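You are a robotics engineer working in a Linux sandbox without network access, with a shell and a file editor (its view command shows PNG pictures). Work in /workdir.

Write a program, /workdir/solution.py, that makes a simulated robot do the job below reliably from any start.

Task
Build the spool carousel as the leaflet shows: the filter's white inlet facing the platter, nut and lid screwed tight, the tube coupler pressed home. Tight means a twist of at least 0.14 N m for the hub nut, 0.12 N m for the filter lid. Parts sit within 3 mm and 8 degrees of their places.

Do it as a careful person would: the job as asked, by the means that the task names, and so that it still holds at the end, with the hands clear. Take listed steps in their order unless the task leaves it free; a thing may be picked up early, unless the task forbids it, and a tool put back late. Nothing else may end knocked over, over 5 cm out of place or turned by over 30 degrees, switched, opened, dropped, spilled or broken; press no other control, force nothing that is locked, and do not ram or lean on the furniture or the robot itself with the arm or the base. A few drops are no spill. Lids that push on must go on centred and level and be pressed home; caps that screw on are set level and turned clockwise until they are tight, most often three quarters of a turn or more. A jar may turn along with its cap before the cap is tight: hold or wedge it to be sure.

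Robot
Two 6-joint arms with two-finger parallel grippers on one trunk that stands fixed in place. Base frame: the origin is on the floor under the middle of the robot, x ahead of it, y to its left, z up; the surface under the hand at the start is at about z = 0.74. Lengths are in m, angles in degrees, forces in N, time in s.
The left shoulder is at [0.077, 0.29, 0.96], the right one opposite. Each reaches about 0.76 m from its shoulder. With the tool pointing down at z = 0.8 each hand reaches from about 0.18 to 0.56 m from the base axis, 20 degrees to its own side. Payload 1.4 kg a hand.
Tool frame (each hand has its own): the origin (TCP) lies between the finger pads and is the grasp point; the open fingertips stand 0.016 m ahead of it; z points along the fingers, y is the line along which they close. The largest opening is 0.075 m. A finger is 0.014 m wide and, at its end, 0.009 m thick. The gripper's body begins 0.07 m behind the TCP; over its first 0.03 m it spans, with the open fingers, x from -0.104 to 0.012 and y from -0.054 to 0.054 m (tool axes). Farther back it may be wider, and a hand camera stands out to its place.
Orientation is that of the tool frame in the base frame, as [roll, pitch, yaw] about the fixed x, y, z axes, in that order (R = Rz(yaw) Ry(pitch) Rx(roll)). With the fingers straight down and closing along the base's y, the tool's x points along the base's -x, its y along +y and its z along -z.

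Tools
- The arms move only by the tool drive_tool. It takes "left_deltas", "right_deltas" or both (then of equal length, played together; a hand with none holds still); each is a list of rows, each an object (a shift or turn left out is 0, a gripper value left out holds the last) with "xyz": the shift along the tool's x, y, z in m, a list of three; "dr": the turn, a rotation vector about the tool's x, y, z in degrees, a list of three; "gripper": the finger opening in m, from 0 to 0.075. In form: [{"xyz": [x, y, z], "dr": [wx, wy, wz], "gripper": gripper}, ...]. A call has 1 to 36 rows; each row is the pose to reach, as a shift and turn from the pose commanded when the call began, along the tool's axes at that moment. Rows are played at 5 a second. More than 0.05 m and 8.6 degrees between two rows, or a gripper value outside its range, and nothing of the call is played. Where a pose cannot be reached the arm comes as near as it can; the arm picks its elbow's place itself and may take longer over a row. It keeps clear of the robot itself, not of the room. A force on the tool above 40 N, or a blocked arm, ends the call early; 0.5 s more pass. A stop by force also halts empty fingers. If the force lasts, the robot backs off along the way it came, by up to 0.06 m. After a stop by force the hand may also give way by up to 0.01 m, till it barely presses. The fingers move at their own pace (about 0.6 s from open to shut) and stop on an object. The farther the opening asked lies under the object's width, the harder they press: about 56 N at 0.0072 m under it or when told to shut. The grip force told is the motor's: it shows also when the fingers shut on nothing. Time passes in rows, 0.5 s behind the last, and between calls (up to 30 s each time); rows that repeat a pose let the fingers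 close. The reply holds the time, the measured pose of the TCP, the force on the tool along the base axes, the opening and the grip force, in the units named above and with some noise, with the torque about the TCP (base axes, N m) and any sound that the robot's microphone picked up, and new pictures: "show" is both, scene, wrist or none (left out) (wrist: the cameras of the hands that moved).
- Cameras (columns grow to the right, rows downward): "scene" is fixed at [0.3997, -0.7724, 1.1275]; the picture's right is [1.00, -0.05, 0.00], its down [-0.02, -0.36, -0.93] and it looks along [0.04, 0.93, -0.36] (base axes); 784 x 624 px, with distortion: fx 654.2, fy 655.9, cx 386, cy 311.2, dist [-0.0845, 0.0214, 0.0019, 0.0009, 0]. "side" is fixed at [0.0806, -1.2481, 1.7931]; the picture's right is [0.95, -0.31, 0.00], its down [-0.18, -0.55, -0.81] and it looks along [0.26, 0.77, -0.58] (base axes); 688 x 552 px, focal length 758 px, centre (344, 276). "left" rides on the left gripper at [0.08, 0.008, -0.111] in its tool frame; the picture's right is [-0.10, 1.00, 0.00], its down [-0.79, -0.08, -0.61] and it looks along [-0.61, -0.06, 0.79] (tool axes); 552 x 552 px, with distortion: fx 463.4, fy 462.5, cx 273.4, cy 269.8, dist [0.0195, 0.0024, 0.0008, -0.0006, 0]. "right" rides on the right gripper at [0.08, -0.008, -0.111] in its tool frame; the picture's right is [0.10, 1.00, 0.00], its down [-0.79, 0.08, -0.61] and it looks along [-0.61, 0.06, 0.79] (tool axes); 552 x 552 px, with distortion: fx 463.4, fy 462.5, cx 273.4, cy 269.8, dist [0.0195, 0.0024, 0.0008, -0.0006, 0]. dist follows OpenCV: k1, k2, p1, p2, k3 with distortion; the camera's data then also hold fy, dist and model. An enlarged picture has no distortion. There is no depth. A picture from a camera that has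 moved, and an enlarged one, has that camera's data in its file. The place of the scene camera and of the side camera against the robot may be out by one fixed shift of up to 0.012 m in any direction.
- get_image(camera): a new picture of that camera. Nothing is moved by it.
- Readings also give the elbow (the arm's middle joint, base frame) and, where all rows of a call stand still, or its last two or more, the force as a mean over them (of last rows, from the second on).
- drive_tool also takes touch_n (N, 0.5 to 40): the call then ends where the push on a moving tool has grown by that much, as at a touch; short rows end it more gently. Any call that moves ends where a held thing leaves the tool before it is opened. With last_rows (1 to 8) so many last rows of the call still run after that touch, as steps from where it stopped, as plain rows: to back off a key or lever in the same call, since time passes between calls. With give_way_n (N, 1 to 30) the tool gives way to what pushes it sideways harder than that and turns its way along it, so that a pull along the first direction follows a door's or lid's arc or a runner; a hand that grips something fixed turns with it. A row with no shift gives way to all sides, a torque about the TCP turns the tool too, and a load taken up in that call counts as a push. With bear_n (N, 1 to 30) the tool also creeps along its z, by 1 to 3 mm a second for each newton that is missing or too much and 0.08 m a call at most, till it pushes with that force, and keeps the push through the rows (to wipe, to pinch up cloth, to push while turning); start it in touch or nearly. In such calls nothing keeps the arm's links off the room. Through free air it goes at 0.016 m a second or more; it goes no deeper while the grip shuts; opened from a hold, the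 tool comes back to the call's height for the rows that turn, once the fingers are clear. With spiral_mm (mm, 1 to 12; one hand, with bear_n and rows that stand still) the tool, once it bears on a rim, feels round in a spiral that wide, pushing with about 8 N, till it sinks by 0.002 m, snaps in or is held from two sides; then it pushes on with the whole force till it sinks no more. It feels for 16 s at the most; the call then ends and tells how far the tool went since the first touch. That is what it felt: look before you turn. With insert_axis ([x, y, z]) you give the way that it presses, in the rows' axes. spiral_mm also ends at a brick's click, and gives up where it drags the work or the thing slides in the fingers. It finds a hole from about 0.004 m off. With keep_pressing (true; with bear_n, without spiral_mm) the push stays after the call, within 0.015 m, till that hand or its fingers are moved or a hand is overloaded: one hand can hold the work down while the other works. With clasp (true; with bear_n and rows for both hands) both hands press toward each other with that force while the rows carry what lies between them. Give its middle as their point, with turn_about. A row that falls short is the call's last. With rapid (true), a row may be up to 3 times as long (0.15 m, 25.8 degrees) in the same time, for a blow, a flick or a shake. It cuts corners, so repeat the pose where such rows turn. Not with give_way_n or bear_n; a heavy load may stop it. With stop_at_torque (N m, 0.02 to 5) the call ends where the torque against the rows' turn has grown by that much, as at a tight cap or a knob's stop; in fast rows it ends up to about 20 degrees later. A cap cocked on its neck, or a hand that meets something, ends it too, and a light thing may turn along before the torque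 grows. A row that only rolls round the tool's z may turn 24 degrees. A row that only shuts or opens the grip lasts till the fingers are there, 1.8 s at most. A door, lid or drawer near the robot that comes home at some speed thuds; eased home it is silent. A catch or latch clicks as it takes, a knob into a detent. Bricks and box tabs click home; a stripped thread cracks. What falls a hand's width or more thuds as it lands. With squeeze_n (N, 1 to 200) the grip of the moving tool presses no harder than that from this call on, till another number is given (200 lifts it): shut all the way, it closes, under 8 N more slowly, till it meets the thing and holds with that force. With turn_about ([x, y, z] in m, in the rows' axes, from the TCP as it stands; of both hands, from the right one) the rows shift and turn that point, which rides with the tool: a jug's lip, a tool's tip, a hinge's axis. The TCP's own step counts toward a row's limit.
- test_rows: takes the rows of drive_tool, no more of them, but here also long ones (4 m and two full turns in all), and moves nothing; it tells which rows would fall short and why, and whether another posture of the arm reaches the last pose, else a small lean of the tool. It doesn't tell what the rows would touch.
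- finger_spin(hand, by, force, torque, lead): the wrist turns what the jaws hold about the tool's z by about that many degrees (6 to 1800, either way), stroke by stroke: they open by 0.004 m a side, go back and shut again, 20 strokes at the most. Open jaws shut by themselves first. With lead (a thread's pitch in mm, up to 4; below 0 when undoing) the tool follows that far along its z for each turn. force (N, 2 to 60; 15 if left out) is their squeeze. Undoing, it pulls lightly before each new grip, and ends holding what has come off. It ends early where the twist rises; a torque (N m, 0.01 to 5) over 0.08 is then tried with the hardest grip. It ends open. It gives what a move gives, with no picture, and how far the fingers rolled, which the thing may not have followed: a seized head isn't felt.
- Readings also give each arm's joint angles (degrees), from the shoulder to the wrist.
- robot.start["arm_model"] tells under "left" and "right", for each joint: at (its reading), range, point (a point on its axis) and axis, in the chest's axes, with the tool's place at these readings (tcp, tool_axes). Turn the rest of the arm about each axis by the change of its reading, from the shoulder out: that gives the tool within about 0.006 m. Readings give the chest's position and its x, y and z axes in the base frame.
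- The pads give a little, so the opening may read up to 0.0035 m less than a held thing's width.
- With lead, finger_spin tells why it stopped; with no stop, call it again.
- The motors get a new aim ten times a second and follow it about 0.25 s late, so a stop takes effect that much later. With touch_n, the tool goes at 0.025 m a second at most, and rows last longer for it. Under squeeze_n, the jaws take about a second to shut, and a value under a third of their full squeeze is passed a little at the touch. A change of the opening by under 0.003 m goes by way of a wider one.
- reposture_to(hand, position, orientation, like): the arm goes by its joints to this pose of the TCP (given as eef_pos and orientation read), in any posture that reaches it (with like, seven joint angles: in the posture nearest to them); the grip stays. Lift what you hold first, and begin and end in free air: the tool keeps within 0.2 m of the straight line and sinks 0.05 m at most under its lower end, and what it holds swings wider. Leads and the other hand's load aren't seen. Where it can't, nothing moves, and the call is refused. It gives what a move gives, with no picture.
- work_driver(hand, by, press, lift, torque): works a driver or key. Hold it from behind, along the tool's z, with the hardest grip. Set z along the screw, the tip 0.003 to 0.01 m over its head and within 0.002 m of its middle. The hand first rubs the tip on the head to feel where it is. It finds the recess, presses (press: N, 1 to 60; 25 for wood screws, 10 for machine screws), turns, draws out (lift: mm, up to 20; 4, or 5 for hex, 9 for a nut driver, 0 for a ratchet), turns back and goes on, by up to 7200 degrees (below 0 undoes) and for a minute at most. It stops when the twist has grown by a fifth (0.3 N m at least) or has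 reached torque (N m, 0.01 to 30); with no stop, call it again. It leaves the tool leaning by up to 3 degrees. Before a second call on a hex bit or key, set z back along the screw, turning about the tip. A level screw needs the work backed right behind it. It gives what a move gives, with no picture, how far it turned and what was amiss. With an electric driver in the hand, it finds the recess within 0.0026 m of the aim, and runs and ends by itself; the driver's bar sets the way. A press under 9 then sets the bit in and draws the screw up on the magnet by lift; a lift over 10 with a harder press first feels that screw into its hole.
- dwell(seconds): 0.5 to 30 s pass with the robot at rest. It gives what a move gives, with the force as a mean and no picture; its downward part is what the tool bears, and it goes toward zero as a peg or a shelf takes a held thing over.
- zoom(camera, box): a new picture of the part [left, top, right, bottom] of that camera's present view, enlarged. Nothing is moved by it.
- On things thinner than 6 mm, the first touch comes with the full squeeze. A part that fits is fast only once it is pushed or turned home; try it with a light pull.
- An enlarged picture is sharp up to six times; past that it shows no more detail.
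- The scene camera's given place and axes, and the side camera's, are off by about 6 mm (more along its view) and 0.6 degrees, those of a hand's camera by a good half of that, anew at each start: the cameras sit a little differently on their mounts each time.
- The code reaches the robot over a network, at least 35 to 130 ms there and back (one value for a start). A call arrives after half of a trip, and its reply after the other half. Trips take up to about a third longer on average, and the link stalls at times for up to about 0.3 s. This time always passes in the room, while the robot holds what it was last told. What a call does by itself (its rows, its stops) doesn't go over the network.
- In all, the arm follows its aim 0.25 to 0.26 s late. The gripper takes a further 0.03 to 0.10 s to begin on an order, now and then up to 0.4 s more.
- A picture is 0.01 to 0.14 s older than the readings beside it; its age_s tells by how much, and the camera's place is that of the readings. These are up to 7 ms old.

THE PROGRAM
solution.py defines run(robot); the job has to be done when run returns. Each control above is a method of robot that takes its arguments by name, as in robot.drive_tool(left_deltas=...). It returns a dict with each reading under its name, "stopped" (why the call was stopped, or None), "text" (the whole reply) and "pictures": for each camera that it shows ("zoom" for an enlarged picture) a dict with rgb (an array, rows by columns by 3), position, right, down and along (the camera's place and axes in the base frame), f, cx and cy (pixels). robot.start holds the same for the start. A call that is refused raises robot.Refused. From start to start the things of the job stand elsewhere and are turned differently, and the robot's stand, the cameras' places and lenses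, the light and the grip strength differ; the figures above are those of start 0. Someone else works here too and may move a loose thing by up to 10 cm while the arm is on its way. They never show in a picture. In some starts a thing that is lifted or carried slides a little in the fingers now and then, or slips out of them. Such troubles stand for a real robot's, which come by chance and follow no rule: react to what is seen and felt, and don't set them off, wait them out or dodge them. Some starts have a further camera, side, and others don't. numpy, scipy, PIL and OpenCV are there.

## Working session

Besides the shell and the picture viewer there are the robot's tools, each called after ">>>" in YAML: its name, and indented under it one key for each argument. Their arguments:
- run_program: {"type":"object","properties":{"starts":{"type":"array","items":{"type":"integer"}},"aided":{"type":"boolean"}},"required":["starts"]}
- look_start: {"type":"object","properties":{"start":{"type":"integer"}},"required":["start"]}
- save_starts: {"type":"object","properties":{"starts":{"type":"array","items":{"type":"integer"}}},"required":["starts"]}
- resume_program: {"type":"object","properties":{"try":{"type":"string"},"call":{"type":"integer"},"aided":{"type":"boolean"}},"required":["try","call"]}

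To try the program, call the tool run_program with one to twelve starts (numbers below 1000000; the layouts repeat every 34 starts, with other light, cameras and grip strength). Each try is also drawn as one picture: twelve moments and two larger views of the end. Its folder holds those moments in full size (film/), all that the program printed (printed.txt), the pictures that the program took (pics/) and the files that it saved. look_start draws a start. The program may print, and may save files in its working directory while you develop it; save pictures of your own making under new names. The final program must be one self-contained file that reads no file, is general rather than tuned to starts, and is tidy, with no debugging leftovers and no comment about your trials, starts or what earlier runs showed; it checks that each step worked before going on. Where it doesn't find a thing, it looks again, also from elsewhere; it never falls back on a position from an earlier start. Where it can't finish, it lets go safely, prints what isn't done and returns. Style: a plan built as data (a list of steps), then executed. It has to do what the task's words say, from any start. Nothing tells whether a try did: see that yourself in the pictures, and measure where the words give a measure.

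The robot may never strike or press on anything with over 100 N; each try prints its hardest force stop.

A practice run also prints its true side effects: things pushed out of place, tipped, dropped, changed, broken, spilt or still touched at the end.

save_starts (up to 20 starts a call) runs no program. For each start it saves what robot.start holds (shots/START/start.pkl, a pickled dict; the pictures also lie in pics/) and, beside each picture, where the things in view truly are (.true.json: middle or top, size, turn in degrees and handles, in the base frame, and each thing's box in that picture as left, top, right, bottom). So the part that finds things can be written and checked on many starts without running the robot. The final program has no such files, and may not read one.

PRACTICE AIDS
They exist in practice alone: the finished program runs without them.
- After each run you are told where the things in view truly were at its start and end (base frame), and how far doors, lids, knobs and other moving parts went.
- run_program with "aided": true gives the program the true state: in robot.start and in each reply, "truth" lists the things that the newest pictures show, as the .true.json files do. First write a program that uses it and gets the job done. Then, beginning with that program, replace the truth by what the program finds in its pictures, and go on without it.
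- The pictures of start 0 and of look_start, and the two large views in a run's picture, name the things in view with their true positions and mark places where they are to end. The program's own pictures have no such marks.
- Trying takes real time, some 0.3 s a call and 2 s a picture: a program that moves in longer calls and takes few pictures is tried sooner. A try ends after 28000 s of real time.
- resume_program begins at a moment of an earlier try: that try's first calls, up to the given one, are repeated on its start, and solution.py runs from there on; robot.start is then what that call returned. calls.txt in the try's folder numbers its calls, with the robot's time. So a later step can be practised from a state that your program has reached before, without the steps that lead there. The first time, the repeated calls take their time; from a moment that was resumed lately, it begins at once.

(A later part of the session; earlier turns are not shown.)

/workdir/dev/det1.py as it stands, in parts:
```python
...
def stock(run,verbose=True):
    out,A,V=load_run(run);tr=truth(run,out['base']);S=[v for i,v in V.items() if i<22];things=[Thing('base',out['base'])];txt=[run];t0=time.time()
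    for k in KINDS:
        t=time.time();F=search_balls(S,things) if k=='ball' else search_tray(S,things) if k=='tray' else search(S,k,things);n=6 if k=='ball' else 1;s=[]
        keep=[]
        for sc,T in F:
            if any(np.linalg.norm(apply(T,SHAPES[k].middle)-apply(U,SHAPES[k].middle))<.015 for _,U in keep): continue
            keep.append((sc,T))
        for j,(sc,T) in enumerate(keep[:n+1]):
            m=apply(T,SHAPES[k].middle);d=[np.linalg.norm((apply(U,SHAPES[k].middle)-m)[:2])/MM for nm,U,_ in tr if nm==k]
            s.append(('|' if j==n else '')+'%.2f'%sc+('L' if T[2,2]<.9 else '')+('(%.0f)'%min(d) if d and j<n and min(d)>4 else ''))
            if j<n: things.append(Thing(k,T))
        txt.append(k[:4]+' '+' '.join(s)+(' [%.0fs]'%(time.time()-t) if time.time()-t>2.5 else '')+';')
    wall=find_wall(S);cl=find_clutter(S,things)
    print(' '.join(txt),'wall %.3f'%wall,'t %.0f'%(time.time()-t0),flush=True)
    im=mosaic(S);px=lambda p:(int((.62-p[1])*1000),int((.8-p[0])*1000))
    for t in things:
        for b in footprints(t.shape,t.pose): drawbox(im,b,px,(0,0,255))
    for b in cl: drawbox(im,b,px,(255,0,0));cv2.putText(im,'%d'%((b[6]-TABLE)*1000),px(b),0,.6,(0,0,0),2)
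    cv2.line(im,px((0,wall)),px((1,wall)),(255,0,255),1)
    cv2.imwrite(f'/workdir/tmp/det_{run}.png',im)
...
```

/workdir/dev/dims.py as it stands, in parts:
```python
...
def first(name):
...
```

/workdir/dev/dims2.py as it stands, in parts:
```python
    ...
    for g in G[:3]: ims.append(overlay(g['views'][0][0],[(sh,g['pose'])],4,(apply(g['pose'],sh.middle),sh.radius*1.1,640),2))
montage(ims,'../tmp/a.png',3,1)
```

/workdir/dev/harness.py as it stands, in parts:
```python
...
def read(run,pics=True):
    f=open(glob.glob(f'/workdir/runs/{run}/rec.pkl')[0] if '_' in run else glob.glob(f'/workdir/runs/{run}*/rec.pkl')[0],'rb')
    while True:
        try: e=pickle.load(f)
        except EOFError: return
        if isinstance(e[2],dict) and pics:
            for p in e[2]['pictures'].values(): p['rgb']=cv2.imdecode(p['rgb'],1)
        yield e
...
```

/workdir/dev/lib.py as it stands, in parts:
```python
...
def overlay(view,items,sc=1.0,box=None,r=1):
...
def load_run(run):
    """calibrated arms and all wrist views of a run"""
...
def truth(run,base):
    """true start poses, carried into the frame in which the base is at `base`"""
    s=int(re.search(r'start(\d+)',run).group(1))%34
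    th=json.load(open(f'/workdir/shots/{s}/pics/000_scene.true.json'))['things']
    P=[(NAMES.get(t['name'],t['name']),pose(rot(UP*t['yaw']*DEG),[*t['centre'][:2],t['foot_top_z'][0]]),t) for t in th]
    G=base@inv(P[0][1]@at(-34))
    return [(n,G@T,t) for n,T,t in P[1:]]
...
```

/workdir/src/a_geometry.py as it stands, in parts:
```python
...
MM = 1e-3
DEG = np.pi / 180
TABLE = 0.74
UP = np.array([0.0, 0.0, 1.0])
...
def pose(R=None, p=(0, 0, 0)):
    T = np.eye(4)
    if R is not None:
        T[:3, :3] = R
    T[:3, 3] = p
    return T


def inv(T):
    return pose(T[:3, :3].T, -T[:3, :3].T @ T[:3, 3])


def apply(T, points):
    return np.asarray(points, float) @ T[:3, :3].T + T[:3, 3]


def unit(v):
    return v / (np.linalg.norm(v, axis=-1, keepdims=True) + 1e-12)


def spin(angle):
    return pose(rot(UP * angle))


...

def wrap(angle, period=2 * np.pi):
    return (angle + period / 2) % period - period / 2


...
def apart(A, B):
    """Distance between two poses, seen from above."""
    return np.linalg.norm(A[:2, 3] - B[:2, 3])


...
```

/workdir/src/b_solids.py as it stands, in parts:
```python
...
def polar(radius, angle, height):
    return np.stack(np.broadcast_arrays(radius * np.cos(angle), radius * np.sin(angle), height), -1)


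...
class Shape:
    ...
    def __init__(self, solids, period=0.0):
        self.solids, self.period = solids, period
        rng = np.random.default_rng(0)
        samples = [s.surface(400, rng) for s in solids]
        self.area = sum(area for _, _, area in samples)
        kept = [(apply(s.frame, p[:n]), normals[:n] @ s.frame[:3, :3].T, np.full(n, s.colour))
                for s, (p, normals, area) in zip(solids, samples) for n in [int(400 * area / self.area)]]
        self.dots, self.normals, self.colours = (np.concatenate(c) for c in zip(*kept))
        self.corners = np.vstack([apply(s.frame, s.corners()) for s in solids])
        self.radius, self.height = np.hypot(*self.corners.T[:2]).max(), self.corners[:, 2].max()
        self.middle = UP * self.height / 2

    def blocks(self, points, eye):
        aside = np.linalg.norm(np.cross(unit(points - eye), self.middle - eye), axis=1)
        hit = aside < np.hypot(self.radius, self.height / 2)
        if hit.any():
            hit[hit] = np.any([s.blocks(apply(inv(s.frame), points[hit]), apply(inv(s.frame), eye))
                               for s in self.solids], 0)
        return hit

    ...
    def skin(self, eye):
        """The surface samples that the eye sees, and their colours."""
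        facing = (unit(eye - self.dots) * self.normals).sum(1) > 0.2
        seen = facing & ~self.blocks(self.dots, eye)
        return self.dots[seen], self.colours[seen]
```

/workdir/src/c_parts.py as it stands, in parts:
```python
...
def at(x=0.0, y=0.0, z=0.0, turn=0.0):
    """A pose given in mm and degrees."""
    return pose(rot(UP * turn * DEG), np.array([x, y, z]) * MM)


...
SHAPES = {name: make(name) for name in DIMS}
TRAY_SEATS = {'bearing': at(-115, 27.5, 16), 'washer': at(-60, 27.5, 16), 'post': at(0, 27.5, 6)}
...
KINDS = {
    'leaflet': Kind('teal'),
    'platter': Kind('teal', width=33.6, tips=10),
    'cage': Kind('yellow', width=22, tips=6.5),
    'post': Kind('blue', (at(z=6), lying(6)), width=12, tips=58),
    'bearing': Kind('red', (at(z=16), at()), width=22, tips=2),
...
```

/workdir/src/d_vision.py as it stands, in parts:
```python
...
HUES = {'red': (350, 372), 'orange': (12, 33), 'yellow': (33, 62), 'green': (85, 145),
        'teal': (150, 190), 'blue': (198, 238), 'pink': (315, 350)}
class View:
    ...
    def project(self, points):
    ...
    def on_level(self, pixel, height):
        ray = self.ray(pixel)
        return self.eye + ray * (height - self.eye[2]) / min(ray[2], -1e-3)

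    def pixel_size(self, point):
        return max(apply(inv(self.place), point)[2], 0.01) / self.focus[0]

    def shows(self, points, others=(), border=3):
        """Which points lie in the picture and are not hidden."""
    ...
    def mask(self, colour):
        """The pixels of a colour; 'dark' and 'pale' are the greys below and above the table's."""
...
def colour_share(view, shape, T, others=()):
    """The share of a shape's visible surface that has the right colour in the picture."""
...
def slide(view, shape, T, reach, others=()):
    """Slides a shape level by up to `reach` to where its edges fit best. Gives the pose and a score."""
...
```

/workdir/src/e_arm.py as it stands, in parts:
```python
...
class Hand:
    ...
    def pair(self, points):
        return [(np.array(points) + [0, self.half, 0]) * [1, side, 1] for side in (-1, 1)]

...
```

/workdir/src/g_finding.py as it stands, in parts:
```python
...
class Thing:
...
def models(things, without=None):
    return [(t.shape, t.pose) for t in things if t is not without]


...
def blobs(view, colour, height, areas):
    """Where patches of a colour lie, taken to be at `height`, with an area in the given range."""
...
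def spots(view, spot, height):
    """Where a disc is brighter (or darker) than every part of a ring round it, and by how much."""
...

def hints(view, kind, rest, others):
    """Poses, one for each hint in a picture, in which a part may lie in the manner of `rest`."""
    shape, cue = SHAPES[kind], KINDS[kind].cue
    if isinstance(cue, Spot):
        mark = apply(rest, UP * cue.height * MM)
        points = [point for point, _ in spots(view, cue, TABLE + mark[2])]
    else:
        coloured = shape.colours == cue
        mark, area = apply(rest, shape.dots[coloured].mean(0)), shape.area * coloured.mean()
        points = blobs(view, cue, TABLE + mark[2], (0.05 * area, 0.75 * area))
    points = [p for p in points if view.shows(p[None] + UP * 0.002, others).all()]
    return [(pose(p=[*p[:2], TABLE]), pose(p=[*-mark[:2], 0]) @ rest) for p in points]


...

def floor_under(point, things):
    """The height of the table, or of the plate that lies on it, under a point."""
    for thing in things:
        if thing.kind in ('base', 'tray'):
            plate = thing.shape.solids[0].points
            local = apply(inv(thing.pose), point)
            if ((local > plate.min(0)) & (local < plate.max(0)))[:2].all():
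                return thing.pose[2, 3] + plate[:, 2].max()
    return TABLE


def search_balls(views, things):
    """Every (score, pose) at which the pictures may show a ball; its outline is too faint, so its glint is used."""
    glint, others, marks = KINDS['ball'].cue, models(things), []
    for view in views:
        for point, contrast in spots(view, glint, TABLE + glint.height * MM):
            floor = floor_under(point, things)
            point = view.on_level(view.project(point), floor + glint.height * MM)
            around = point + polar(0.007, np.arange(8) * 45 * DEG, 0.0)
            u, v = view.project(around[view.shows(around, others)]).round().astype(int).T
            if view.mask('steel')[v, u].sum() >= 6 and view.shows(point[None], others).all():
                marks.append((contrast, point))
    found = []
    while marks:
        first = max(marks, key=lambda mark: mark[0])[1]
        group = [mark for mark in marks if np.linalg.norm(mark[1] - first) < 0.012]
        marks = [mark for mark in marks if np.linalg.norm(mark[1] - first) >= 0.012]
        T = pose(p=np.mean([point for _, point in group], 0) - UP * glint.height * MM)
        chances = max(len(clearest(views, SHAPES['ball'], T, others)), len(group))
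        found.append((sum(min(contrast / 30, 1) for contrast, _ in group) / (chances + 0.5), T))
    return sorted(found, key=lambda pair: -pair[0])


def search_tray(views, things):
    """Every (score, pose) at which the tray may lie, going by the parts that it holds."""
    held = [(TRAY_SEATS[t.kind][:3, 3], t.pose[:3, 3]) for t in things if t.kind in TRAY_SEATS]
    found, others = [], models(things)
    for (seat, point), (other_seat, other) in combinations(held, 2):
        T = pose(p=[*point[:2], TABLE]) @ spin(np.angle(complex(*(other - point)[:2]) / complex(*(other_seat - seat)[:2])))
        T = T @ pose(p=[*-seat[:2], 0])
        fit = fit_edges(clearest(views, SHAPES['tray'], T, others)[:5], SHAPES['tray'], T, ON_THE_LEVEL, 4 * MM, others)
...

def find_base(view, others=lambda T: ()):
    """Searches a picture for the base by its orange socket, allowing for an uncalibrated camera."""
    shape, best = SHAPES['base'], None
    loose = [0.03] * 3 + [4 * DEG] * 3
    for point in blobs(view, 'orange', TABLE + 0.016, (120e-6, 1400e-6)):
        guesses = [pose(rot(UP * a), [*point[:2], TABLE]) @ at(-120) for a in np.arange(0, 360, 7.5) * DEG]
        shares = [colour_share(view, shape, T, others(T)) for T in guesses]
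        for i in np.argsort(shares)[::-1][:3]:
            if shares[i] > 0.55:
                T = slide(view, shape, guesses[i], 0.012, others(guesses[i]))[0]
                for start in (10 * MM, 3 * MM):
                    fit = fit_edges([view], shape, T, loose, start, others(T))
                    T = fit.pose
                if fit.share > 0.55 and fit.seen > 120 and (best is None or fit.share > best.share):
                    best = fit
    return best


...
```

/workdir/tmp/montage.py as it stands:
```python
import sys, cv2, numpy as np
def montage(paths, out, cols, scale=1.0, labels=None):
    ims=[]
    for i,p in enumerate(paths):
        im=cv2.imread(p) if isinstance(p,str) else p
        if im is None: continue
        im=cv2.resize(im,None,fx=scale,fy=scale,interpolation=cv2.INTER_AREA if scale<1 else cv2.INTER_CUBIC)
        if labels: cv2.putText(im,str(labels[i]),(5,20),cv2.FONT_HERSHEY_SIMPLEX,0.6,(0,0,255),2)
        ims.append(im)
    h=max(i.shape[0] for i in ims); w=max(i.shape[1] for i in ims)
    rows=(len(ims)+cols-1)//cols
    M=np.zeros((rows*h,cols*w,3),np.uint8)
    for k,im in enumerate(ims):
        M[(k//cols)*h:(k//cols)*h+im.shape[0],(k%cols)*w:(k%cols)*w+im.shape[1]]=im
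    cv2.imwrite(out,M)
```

View /workdir/tmp/a.png

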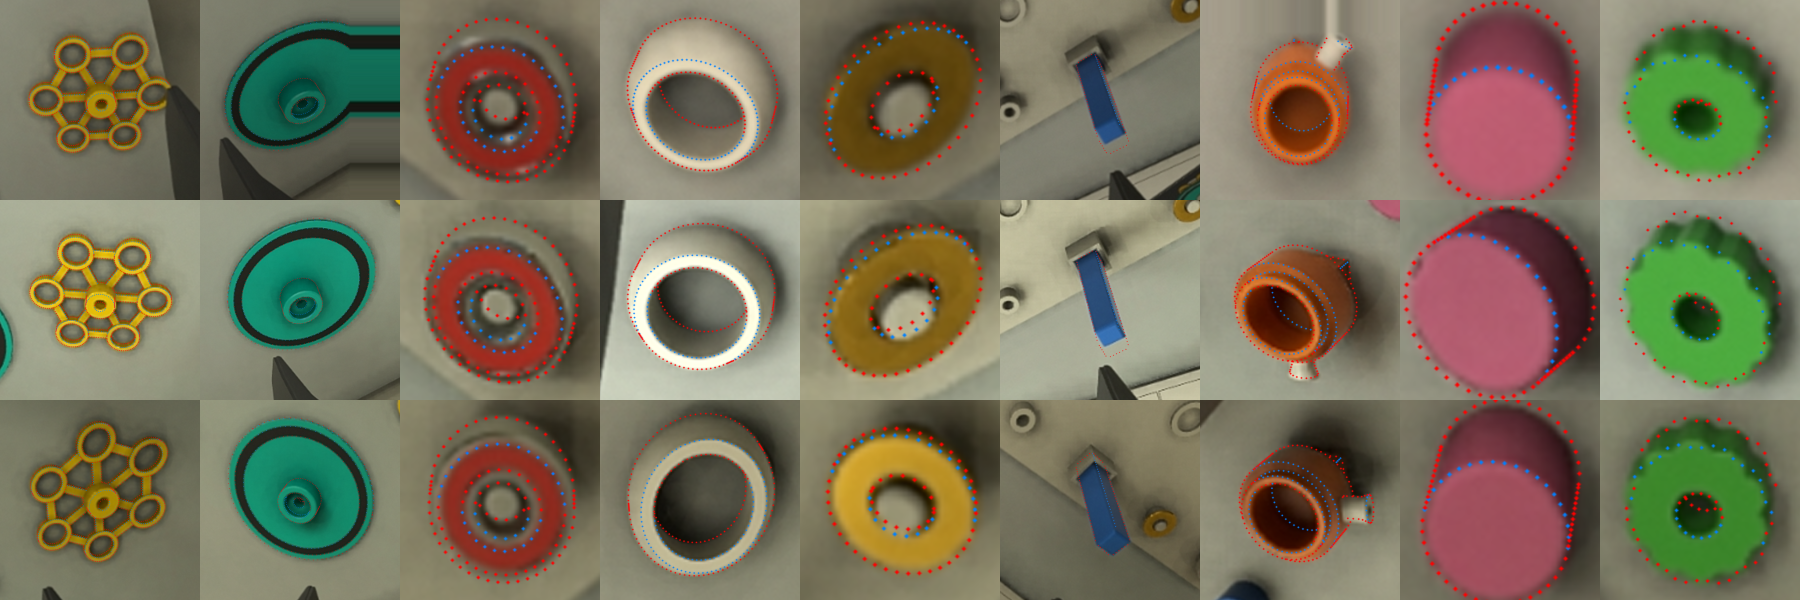

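```bash
cd /workdir && python3 - <<'E'
p=open('src/g_finding.py').read()
a=p.index('def hints(');b=p.index('def find_base(')
p=p[:a]+'''def floor_under(point, things):
    """The height of the table, or of the plate that lies on it, under a point."""
    for thing in things:
        if thing.kind in ('base', 'tray'):
            plate = thing.shape.solids[0].points
            local = apply(inv(thing.pose), point)
            if ((local > plate.min(0)) & (local < plate.max(0)))[:2].all():
                return thing.pose[2, 3] + plate[:, 2].max()
    return TABLE


def hints(view, kind, rest, things):
    """For each hint in a picture of a part that lies in the manner of `rest`: the poses that it may have."""
    shape, cue = SHAPES[kind], KINDS[kind].cue
    if kind == 'tray':
        held = [(TRAY_SEATS[t.kind][:3, 3], t.pose[:3, 3]) for t in things if t.kind in TRAY_SEATS]
        return [[pose(p=[*point[:2], TABLE]) @ spin(bearing(other - point) - bearing(other_seat - seat) + turn * DEG)
                 @ pose(p=[*-seat[:2], 0]) for turn in range(-8, 9, 2)]
                for (seat, point), (other_seat, other) in combinations(held, 2)]
    if isinstance(cue, Spot):
        mark = apply(rest, UP * cue.height * MM)
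        points = [point for point, _ in spots(view, cue, TABLE + mark[2])]
    else:
        coloured = shape.colours == cue
        mark, area = apply(rest, shape.dots[coloured].mean(0)), shape.area * coloured.mean()
        points = blobs(view, cue, TABLE + mark[2], (0.05 * area, 0.75 * area))
    period = shape.period if rest[2, 2] > 0.9 else 2 * np.pi
    turns = np.arange(-16, 17, 4) * DEG if kind == 'leaflet' else np.arange(0, period + 1e-6, min(period / 3, 15 * DEG) or 1)
    found = []
    for point in points:
        floor = TABLE if kind in TRAY_SEATS and rest is KINDS[kind].rests[0] else floor_under(point, things)
        point = view.on_level(view.project(point), floor + mark[2])
        if view.shows(point[None] + UP * 0.002, models(things)).all():
            found.append([pose(p=[*point[:2], floor]) @ spin(turn) @ pose(p=[*-mark[:2], 0]) @ rest for turn in turns])
    return found


def in_the_way(view, shape, T, things):
    """The models of those things that may hide some of a shape, or of what is just round it."""
    sight = apply(T, shape.middle) - view.eye
    return models(t for t in things if np.linalg.norm(np.cross(unit(sight), t.middle - view.eye))
                  < t.shape.size + shape.size + 0.01)


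def spill(view, shape, T, colour, others):
    """The share of the ground just round a shape that has the shape's colour."""
    middle = apply(T, shape.middle)
    reach = np.linalg.norm((apply(T, shape.corners) - middle)[:, :2], axis=1).max()
    ring = middle + polar(reach + 5 * MM, np.arange(24) * 15 * DEG, 0.0)
    u, v = view.project(ring[view.shows(ring, others + [(shape, T)])]).round().astype(int).T
    return view.mask(colour)[v, u].sum() / (len(u) + 1)


def best_guess(view, kind, guesses, things, reach=0.012):
    """The (score, pose) of the best of some guesses at a part's pose. A true find scores over 0.5."""
    shape, cue = SHAPES[kind], KINDS[kind].cue
    others = in_the_way(view, shape, guesses[0], things)
    shares = np.array([colour_share(view, shape, T, others) for T in guesses[::3]]).repeat(3)
    best = 0.0, guesses[0]
    if shares.max() > 0.4 and not (cue in HUES and spill(view, shape, guesses[0], cue, others) > 0.3):
        for T, share in zip(guesses, shares):
            if share > 0.6 * shares.max():
                T, edges = slide(view, shape, T, reach, others)
                best = max(best, (edges * colour_share(view, shape, T, others), T), key=lambda pair: pair[0])
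    return best


def glints(view, things):
    """The (score, pose) of each likely ball in a picture. From afar its outline is too faint to go by."""
    glint, found = KINDS['ball'].cue, []
    for point, contrast in spots(view, glint, TABLE + glint.height * MM):
        floor = floor_under(point, things)
        point = view.on_level(view.project(point), floor + glint.height * MM)
        T = pose(p=[*point[:2], floor])
        others = in_the_way(view, SHAPES['ball'], T, things)
        shares = []
        for colour, radius in (('steel', 0.006), ('table', 0.022)):
            ring = point + polar(radius, np.arange(16) * 22.5 * DEG, 0.0)
            u, v = view.project(ring[view.shows(ring, others)]).round().astype(int).T
            shares.append(view.mask(colour)[v, u].sum() / (len(u) + 1))
        if shares[0] > 0.75 and view.shows(point[None], others).all():
            found.append((min(contrast / 50, 1) * min(0.3 + shares[1], 1), T))
    return found


def sightings(view, kind, rest, things):
    if kind == 'ball':
        return glints(view, things)
    return [best_guess(view, kind, guesses, things) for guesses in hints(view, kind, rest, things)]


def search(views, kind, things):
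    """The (score, pose) of each place at which the pictures agree on a part of some kind, the best first."""
    shape, found = SHAPES[kind], []
    for rest in KINDS[kind].rests:
        marks = [(score, T, view) for view in views for score, T in sightings(view, kind, rest, things) if score > 0.15]
        marks.sort(key=lambda mark: -mark[0] / mark[2].pixel_size(mark[1][:3, 3]) ** 0.5)
        while marks:
            _, T, best = marks[0]
            near = [np.linalg.norm(apply(mark[1], shape.middle) - apply(T, shape.middle)) < 0.014 for mark in marks]
            scores = {view: score for score, _, view in reversed([m for m, n in zip(marks, near) if n])}
            marks = [m for m, n in zip(marks, near) if not n]
            dots, limit = apply(T, shape.dots[::10]), 1.7 * best.pixel_size(T[:3, 3])
            for view in views:
                if view.pixel_size(T[:3, 3]) < limit and view.shows(dots, in_the_way(view, shape, T, things)).mean() > 0.9:
                    scores.setdefault(view, 0.0)
            found.append((np.mean(sorted(scores.values())[-3:]) * (1 - 0.1 / len(scores)), T))
        if kind != 'felt' and any(score > 0.55 for score, _ in found):
            break
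    return sorted(found, key=lambda pair: -pair[0])


'''+p[b:]
open('src/g_finding.py','w').write(p)
p=open('src/a_geometry.py').read()
p=p.replace('''def wrap(angle''','''def bearing(vector):
    return np.arctan2(vector[1], vector[0])


def wrap(angle''')
open('src/a_geometry.py','w').write(p)
p=open('src/b_solids.py').read()
p=p.replace("""        self.middle = UP * self.height / 2
""","""        self.middle, self.size = UP * self.height / 2, np.hypot(self.radius, self.height / 2)
""").replace("hit = aside < np.hypot(self.radius, self.height / 2)","hit = aside < self.size")
p=p.replace('''        """The surface samples that the eye sees, and their colours."""
        facing = (unit(eye - self.dots) * self.normals).sum(1) > 0.2
''','''        """The surface samples that the eye sees, and their colours; steel has none of its own."""
        facing = ((unit(eye - self.dots) * self.normals).sum(1) > 0.2) & (self.colours != 'steel')
''')
open('src/b_solids.py','w').write(p)
p=open('dev/det1.py').read()
p=p.replace("F=search_balls(S,things) if k=='ball' else search_tray(S,things) if k=='tray' else search(S,k,things)","F=search(S,k,things)")
open('dev/det1.py','w').write(p)
E
cat > dev/rundet.sh <<'E'
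cd /workdir/dev; (python3 det1.py 013_start0 013_start2 013_start3 013_start4 012_start1 > ../tmp/o1.txt 2>&1 & python3 det1.py 013_start5 013_start6 013_start7 013_start8 012_start27 > ../tmp/o2.txt 2>&1; wait); cat ../tmp/o1.txt ../tmp/o2.txt
E
export OMP_NUM_THREADS=1 OPENBLAS_NUM_THREADS=1; bash dev/rundet.sh
```

```text
013_start0 leaf 0.57 |0.23; plat 0.68; cage 0.36; post 0.36 |0.20L; bear 0.72 |0.10; wash 0.60 |0.06; tray 0.56 [9s]; hous 0.55 |0.19 [18s]; nut 0.57; felt 0.67; coup 0.50 |0.17L [7s]; adap 0.68 |0.29 [5s]; lid 0.68 |0.28 [3s]; ball 0.98 0.98 0.97 0.97 0.64 0.63 |0.59 [10s]; wall 0.488 t 61
013_start2 leaf 0.51 |0.20; plat 0.74; cage 0.45; post 0.58; bear 0.69; wash 0.56 |0.07; tray 0.59 [11s]; hous 0.58 |0.21 [7s]; nut 0.59; felt 0.64 [3s]; coup 0.53 |0.17 [9s]; adap 0.66 |0.22 [4s]; lid 0.48 |0.31 [3s]; ball 0.97 0.95(5) 0.91 0.85 0.64 0.64 |0.64 [7s]; wall 0.488 t 50
013_start3 leaf 0.44 |0.27; plat 0.63; cage 0.65; post 0.63(5); bear 0.64; wash 0.65 |0.23; tray 0.67 [10s]; hous 0.61 |0.20 [7s]; nut 0.63(7) |0.13; felt 0.61; coup 0.40L |0.31 [7s]; adap 0.39 |0.24 [5s]; lid 0.73 |0.27 [3s]; ball 0.98(5) 0.98 0.97 0.97(4) 0.96(5) 0.66(380) |0.64 [9s]; wall 0.584 t 48
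013_start4 leaf 0.61 |0.18; plat 0.74; cage 0.42; post 0.68(8) |0.26; bear 0.62 |0.07; wash 0.69 |0.32; tray 0.63 [13s]; hous 0.58 |0.20 [7s]; nut 0.67; felt 0.65; coup 0.48 |0.25L [7s]; adap 0.67 |0.27 [4s]; lid 0.74 |0.34 [3s]; ball 0.97(7) 0.97 0.65 0.64(4) 0.64 0.63(77) |0.54 [7s]; wall 0.580 t 50
012_start1 leaf 0.56 |0.23; plat 0.56; cage 0.63; post 0.56(8); bear 0.64; wash 0.66; tray 0.63 [10s]; hous 0.58(12) |0.22 [6s]; nut 0.54; felt 0.66; coup 0.46 |0.14L [8s]; adap 0.61(8) |0.26 [5s]; lid 0.70 |0.25; ball 0.97(10) 0.97 0.95(5) 0.95 0.94(9) 0.69(92) |0.69 [9s]; wall 0.496 t 49
013_start5 leaf 0.54 |0.22; plat 0.74; cage 0.39; post 0.67(15) |0.18; bear 0.69; wash 0.63 |0.32; tray 0.60 |0.51 [11s]; hous 0.61(6) |0.19 [5s]; nut 0.68; felt 0.68; coup 0.28 |0.24L [6s]; adap 0.60 |0.29 [4s]; lid 0.67 |0.29 [3s]; ball 0.98(4) 0.97 0.96 0.95 0.95 0.90 |0.83 [7s]; wall 0.588 t 45
013_start6 leaf 0.50 |0.22 [3s]; plat 0.71 |0.05; cage 0.48; post 0.60 |0.16; bear 0.61(4) |0.14; wash 0.61 |0.12; tray 0.69 [10s]; hous 0.61 |0.18 [8s]; nut 0.62; felt 0.66; coup 0.56 |0.06; adap 0.43 |0.26 [6s]; lid 0.44 |0.25 [3s]; ball 0.98 0.97 0.97(4) 0.97 0.97 0.67(290) |0.65 [9s]; wall 0.536 t 48
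013_start7 leaf 0.54 |0.30 [3s]; plat 0.73(6); cage 0.35(5); post 0.60 |0.10; bear 0.73; wash 0.60; tray 0.68 [9s]; hous 0.59 |0.22 [5s]; nut 0.55; felt 0.60L; coup ; adap 0.65 |0.31 [4s]; lid 0.73 |0.30; ball 0.98 0.85 0.82(6) 0.80 0.71(416) 0.65 |0.65 [9s]; wall 0.492 t 38
013_start8 leaf 0.56 |0.26 [3s]; plat 0.69(4); cage 0.37; post 0.73L(57) |0.56L; bear 0.60 |0.13; wash 0.67(4) |0.28; tray 0.61 |0.26 [11s]; hous 0.64 |0.24 [7s]; nut 0.69; felt 0.69; coup 0.57; adap 0.60 |0.29 [6s]; lid 0.50 |0.25 [3s]; ball 0.98(5) 0.97(4) 0.95(5) 0.70(6) 0.65(6) 0.56(7) |0.54 [9s]; wall 0.596 t 49
012_start27 leaf 0.52 |0.21 [4s]; plat 0.75(5); cage 0.34; post 0.61; bear 0.69(6); wash 0.67(6); tray 0.61 |0.32 [10s]; hous 0.51 |0.22 [11s]; nut 0.60; felt 0.70 [4s]; coup 0.21 |0.14 [3s]; adap 0.58 |0.22 [5s]; lid 0.44 |0.37 [3s]; ball 0.98 0.97 0.97 0.97 0.97 0.97 |0.58 [9s]; wall 0.440 t 54
```

```bash
cd /workdir/dev && export OMP_NUM_THREADS=1 OPENBLAS_NUM_THREADS=1; python3 -m cProfile -s tottime det1.py 013_start5 2>&1 | head -32 | cut -c1-150
cat > det3.py <<'E'
from lib import *
rows=[]
for run in ['013_start0','013_start3','013_start4','013_start5','013_start6','013_start7','013_start8','012_start1']:
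    out,A,V=load_run(run);tr=truth(run,out['base']);S=[v for i,v in V.items() if i<22]
    things=[Thing('base',out['base'])]+[Thing(n,T) for n,T,t in tr if n!='ball']
    post=[T for n,T,t in tr if n=='post'][0];things.append(Thing('tray',post@at(0,-27.5,-6)));things.append(Thing('leaflet',search(S,'leaflet',things)[0][1]))
    ims=[];n=0
    for sc,T in search(S,'ball',things)[:12]:
        d=min(apart(T,U) for k,U,t in tr if k=='ball')
        if d<.012 and sc>.8: continue
        c=apply(T,[0,0,.013]);k=0
        for v in sorted(S,key=lambda v:v.pixel_size(c)):
            if v.shows(c[None]).all() and k<3:
                im=overlay(v,[],4,(c,.03,110));g=[x for p,x in spots(v,KINDS['ball'].cue,TABLE+.013) if np.linalg.norm(p-c)<.014]
                cv2.putText(im,'%s %.2f %d'%('TF'[int(d>.012)],sc,max(g+[0])),(2,14),0,.45,(0,0,255),1);ims.append(im);k+=1
    rows+=(ims+[ims[0]*0]*16)[:16]
montage(rows,'../tmp/a.png',16)
E
python3 det3.py
```

```text
013_start5 leaf 0.54 |0.22; plat 0.74; cage 0.39 [3s]; post 0.67(15) |0.18; bear 0.69; wash 0.63 |0.32; tray 0.60 |0.51 [15s]; hous 0.61(6) |0.19 [6s]
         11588965 function calls (11572692 primitive calls) in 70.287 seconds

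   Ordered by: internal time

   ncalls  tottime  percall  cumtime  percall filename:lineno(function)
   462415    7.171    0.000    7.171    0.000 {method 'reduce' of 'numpy.ufunc' objects}
    24461    6.773    0.000   13.661    0.001 b_solids.py:72(blocks)
      432    4.731    0.011    4.731    0.011 {filter2D}
    51256    4.349    0.000    8.858    0.000 b_solids.py:137(blocks)
    13235    4.348    0.000    6.943    0.001 d_vision.py:35(project)
   216797    4.021    0.000    4.155    0.000 a_geometry.py:54(apply)
   173434    2.329    0.000    4.766    0.000 a_geometry.py:50(inv)
   187170    2.170    0.000    4.866    0.000 _linalg.py:2623(norm)
    20059    2.045    0.000   29.993    0.001 b_solids.py:172(blocks)
   331530    1.959    0.000    2.851    0.000 numeric.py:1420(normalize_axis_tuple)
    42288    1.824    0.000    5.542    0.000 numeric.py:1556(cross)
   131932    1.675    0.000    5.157    0.000 a_geometry.py:58(unit)
   165109    1.401    0.000    4.865    0.000 numeric.py:1482(moveaxis)
   183201    1.198    0.000    1.636    0.000 _twodim_base_impl.py:176(eye)
     2170    1.076    0.000   19.711    0.009 d_vision.py:106(colour_share)
   182867    0.912    0.000    2.542    0.000 a_geometry.py:42(pose)
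     5872    0.896    0.000   25.501    0.004 d_vision.py:56(shows)
   260162    0.851    0.000    1.019    0.000 d_vision.py:65(mask)
    24462    0.763    0.000    1.189    0.000 function_base.py:26(linspace)
    24743    0.762    0.000    0.762    0.000 {method 'sort' of 'numpy.ndarray' objects}
       38    0.706    0.019    0.706    0.019 {imdecode}
     1275    0.701    0.001   19.606    0.015 d_vision.py:116(slide)
    23414    0.680    0.000    0.729    0.000 shape_base.py:380(stack)
   163168    0.617    0.000    0.617    0.000 {method 'astype' of 'numpy.ndarray' objects}
        1    0.586    0.586    4.017    4.017 lib.py:43(mosaic)
     4472    0.501    0.000    2.091    0.000 b_solids.py:50(edges)
```

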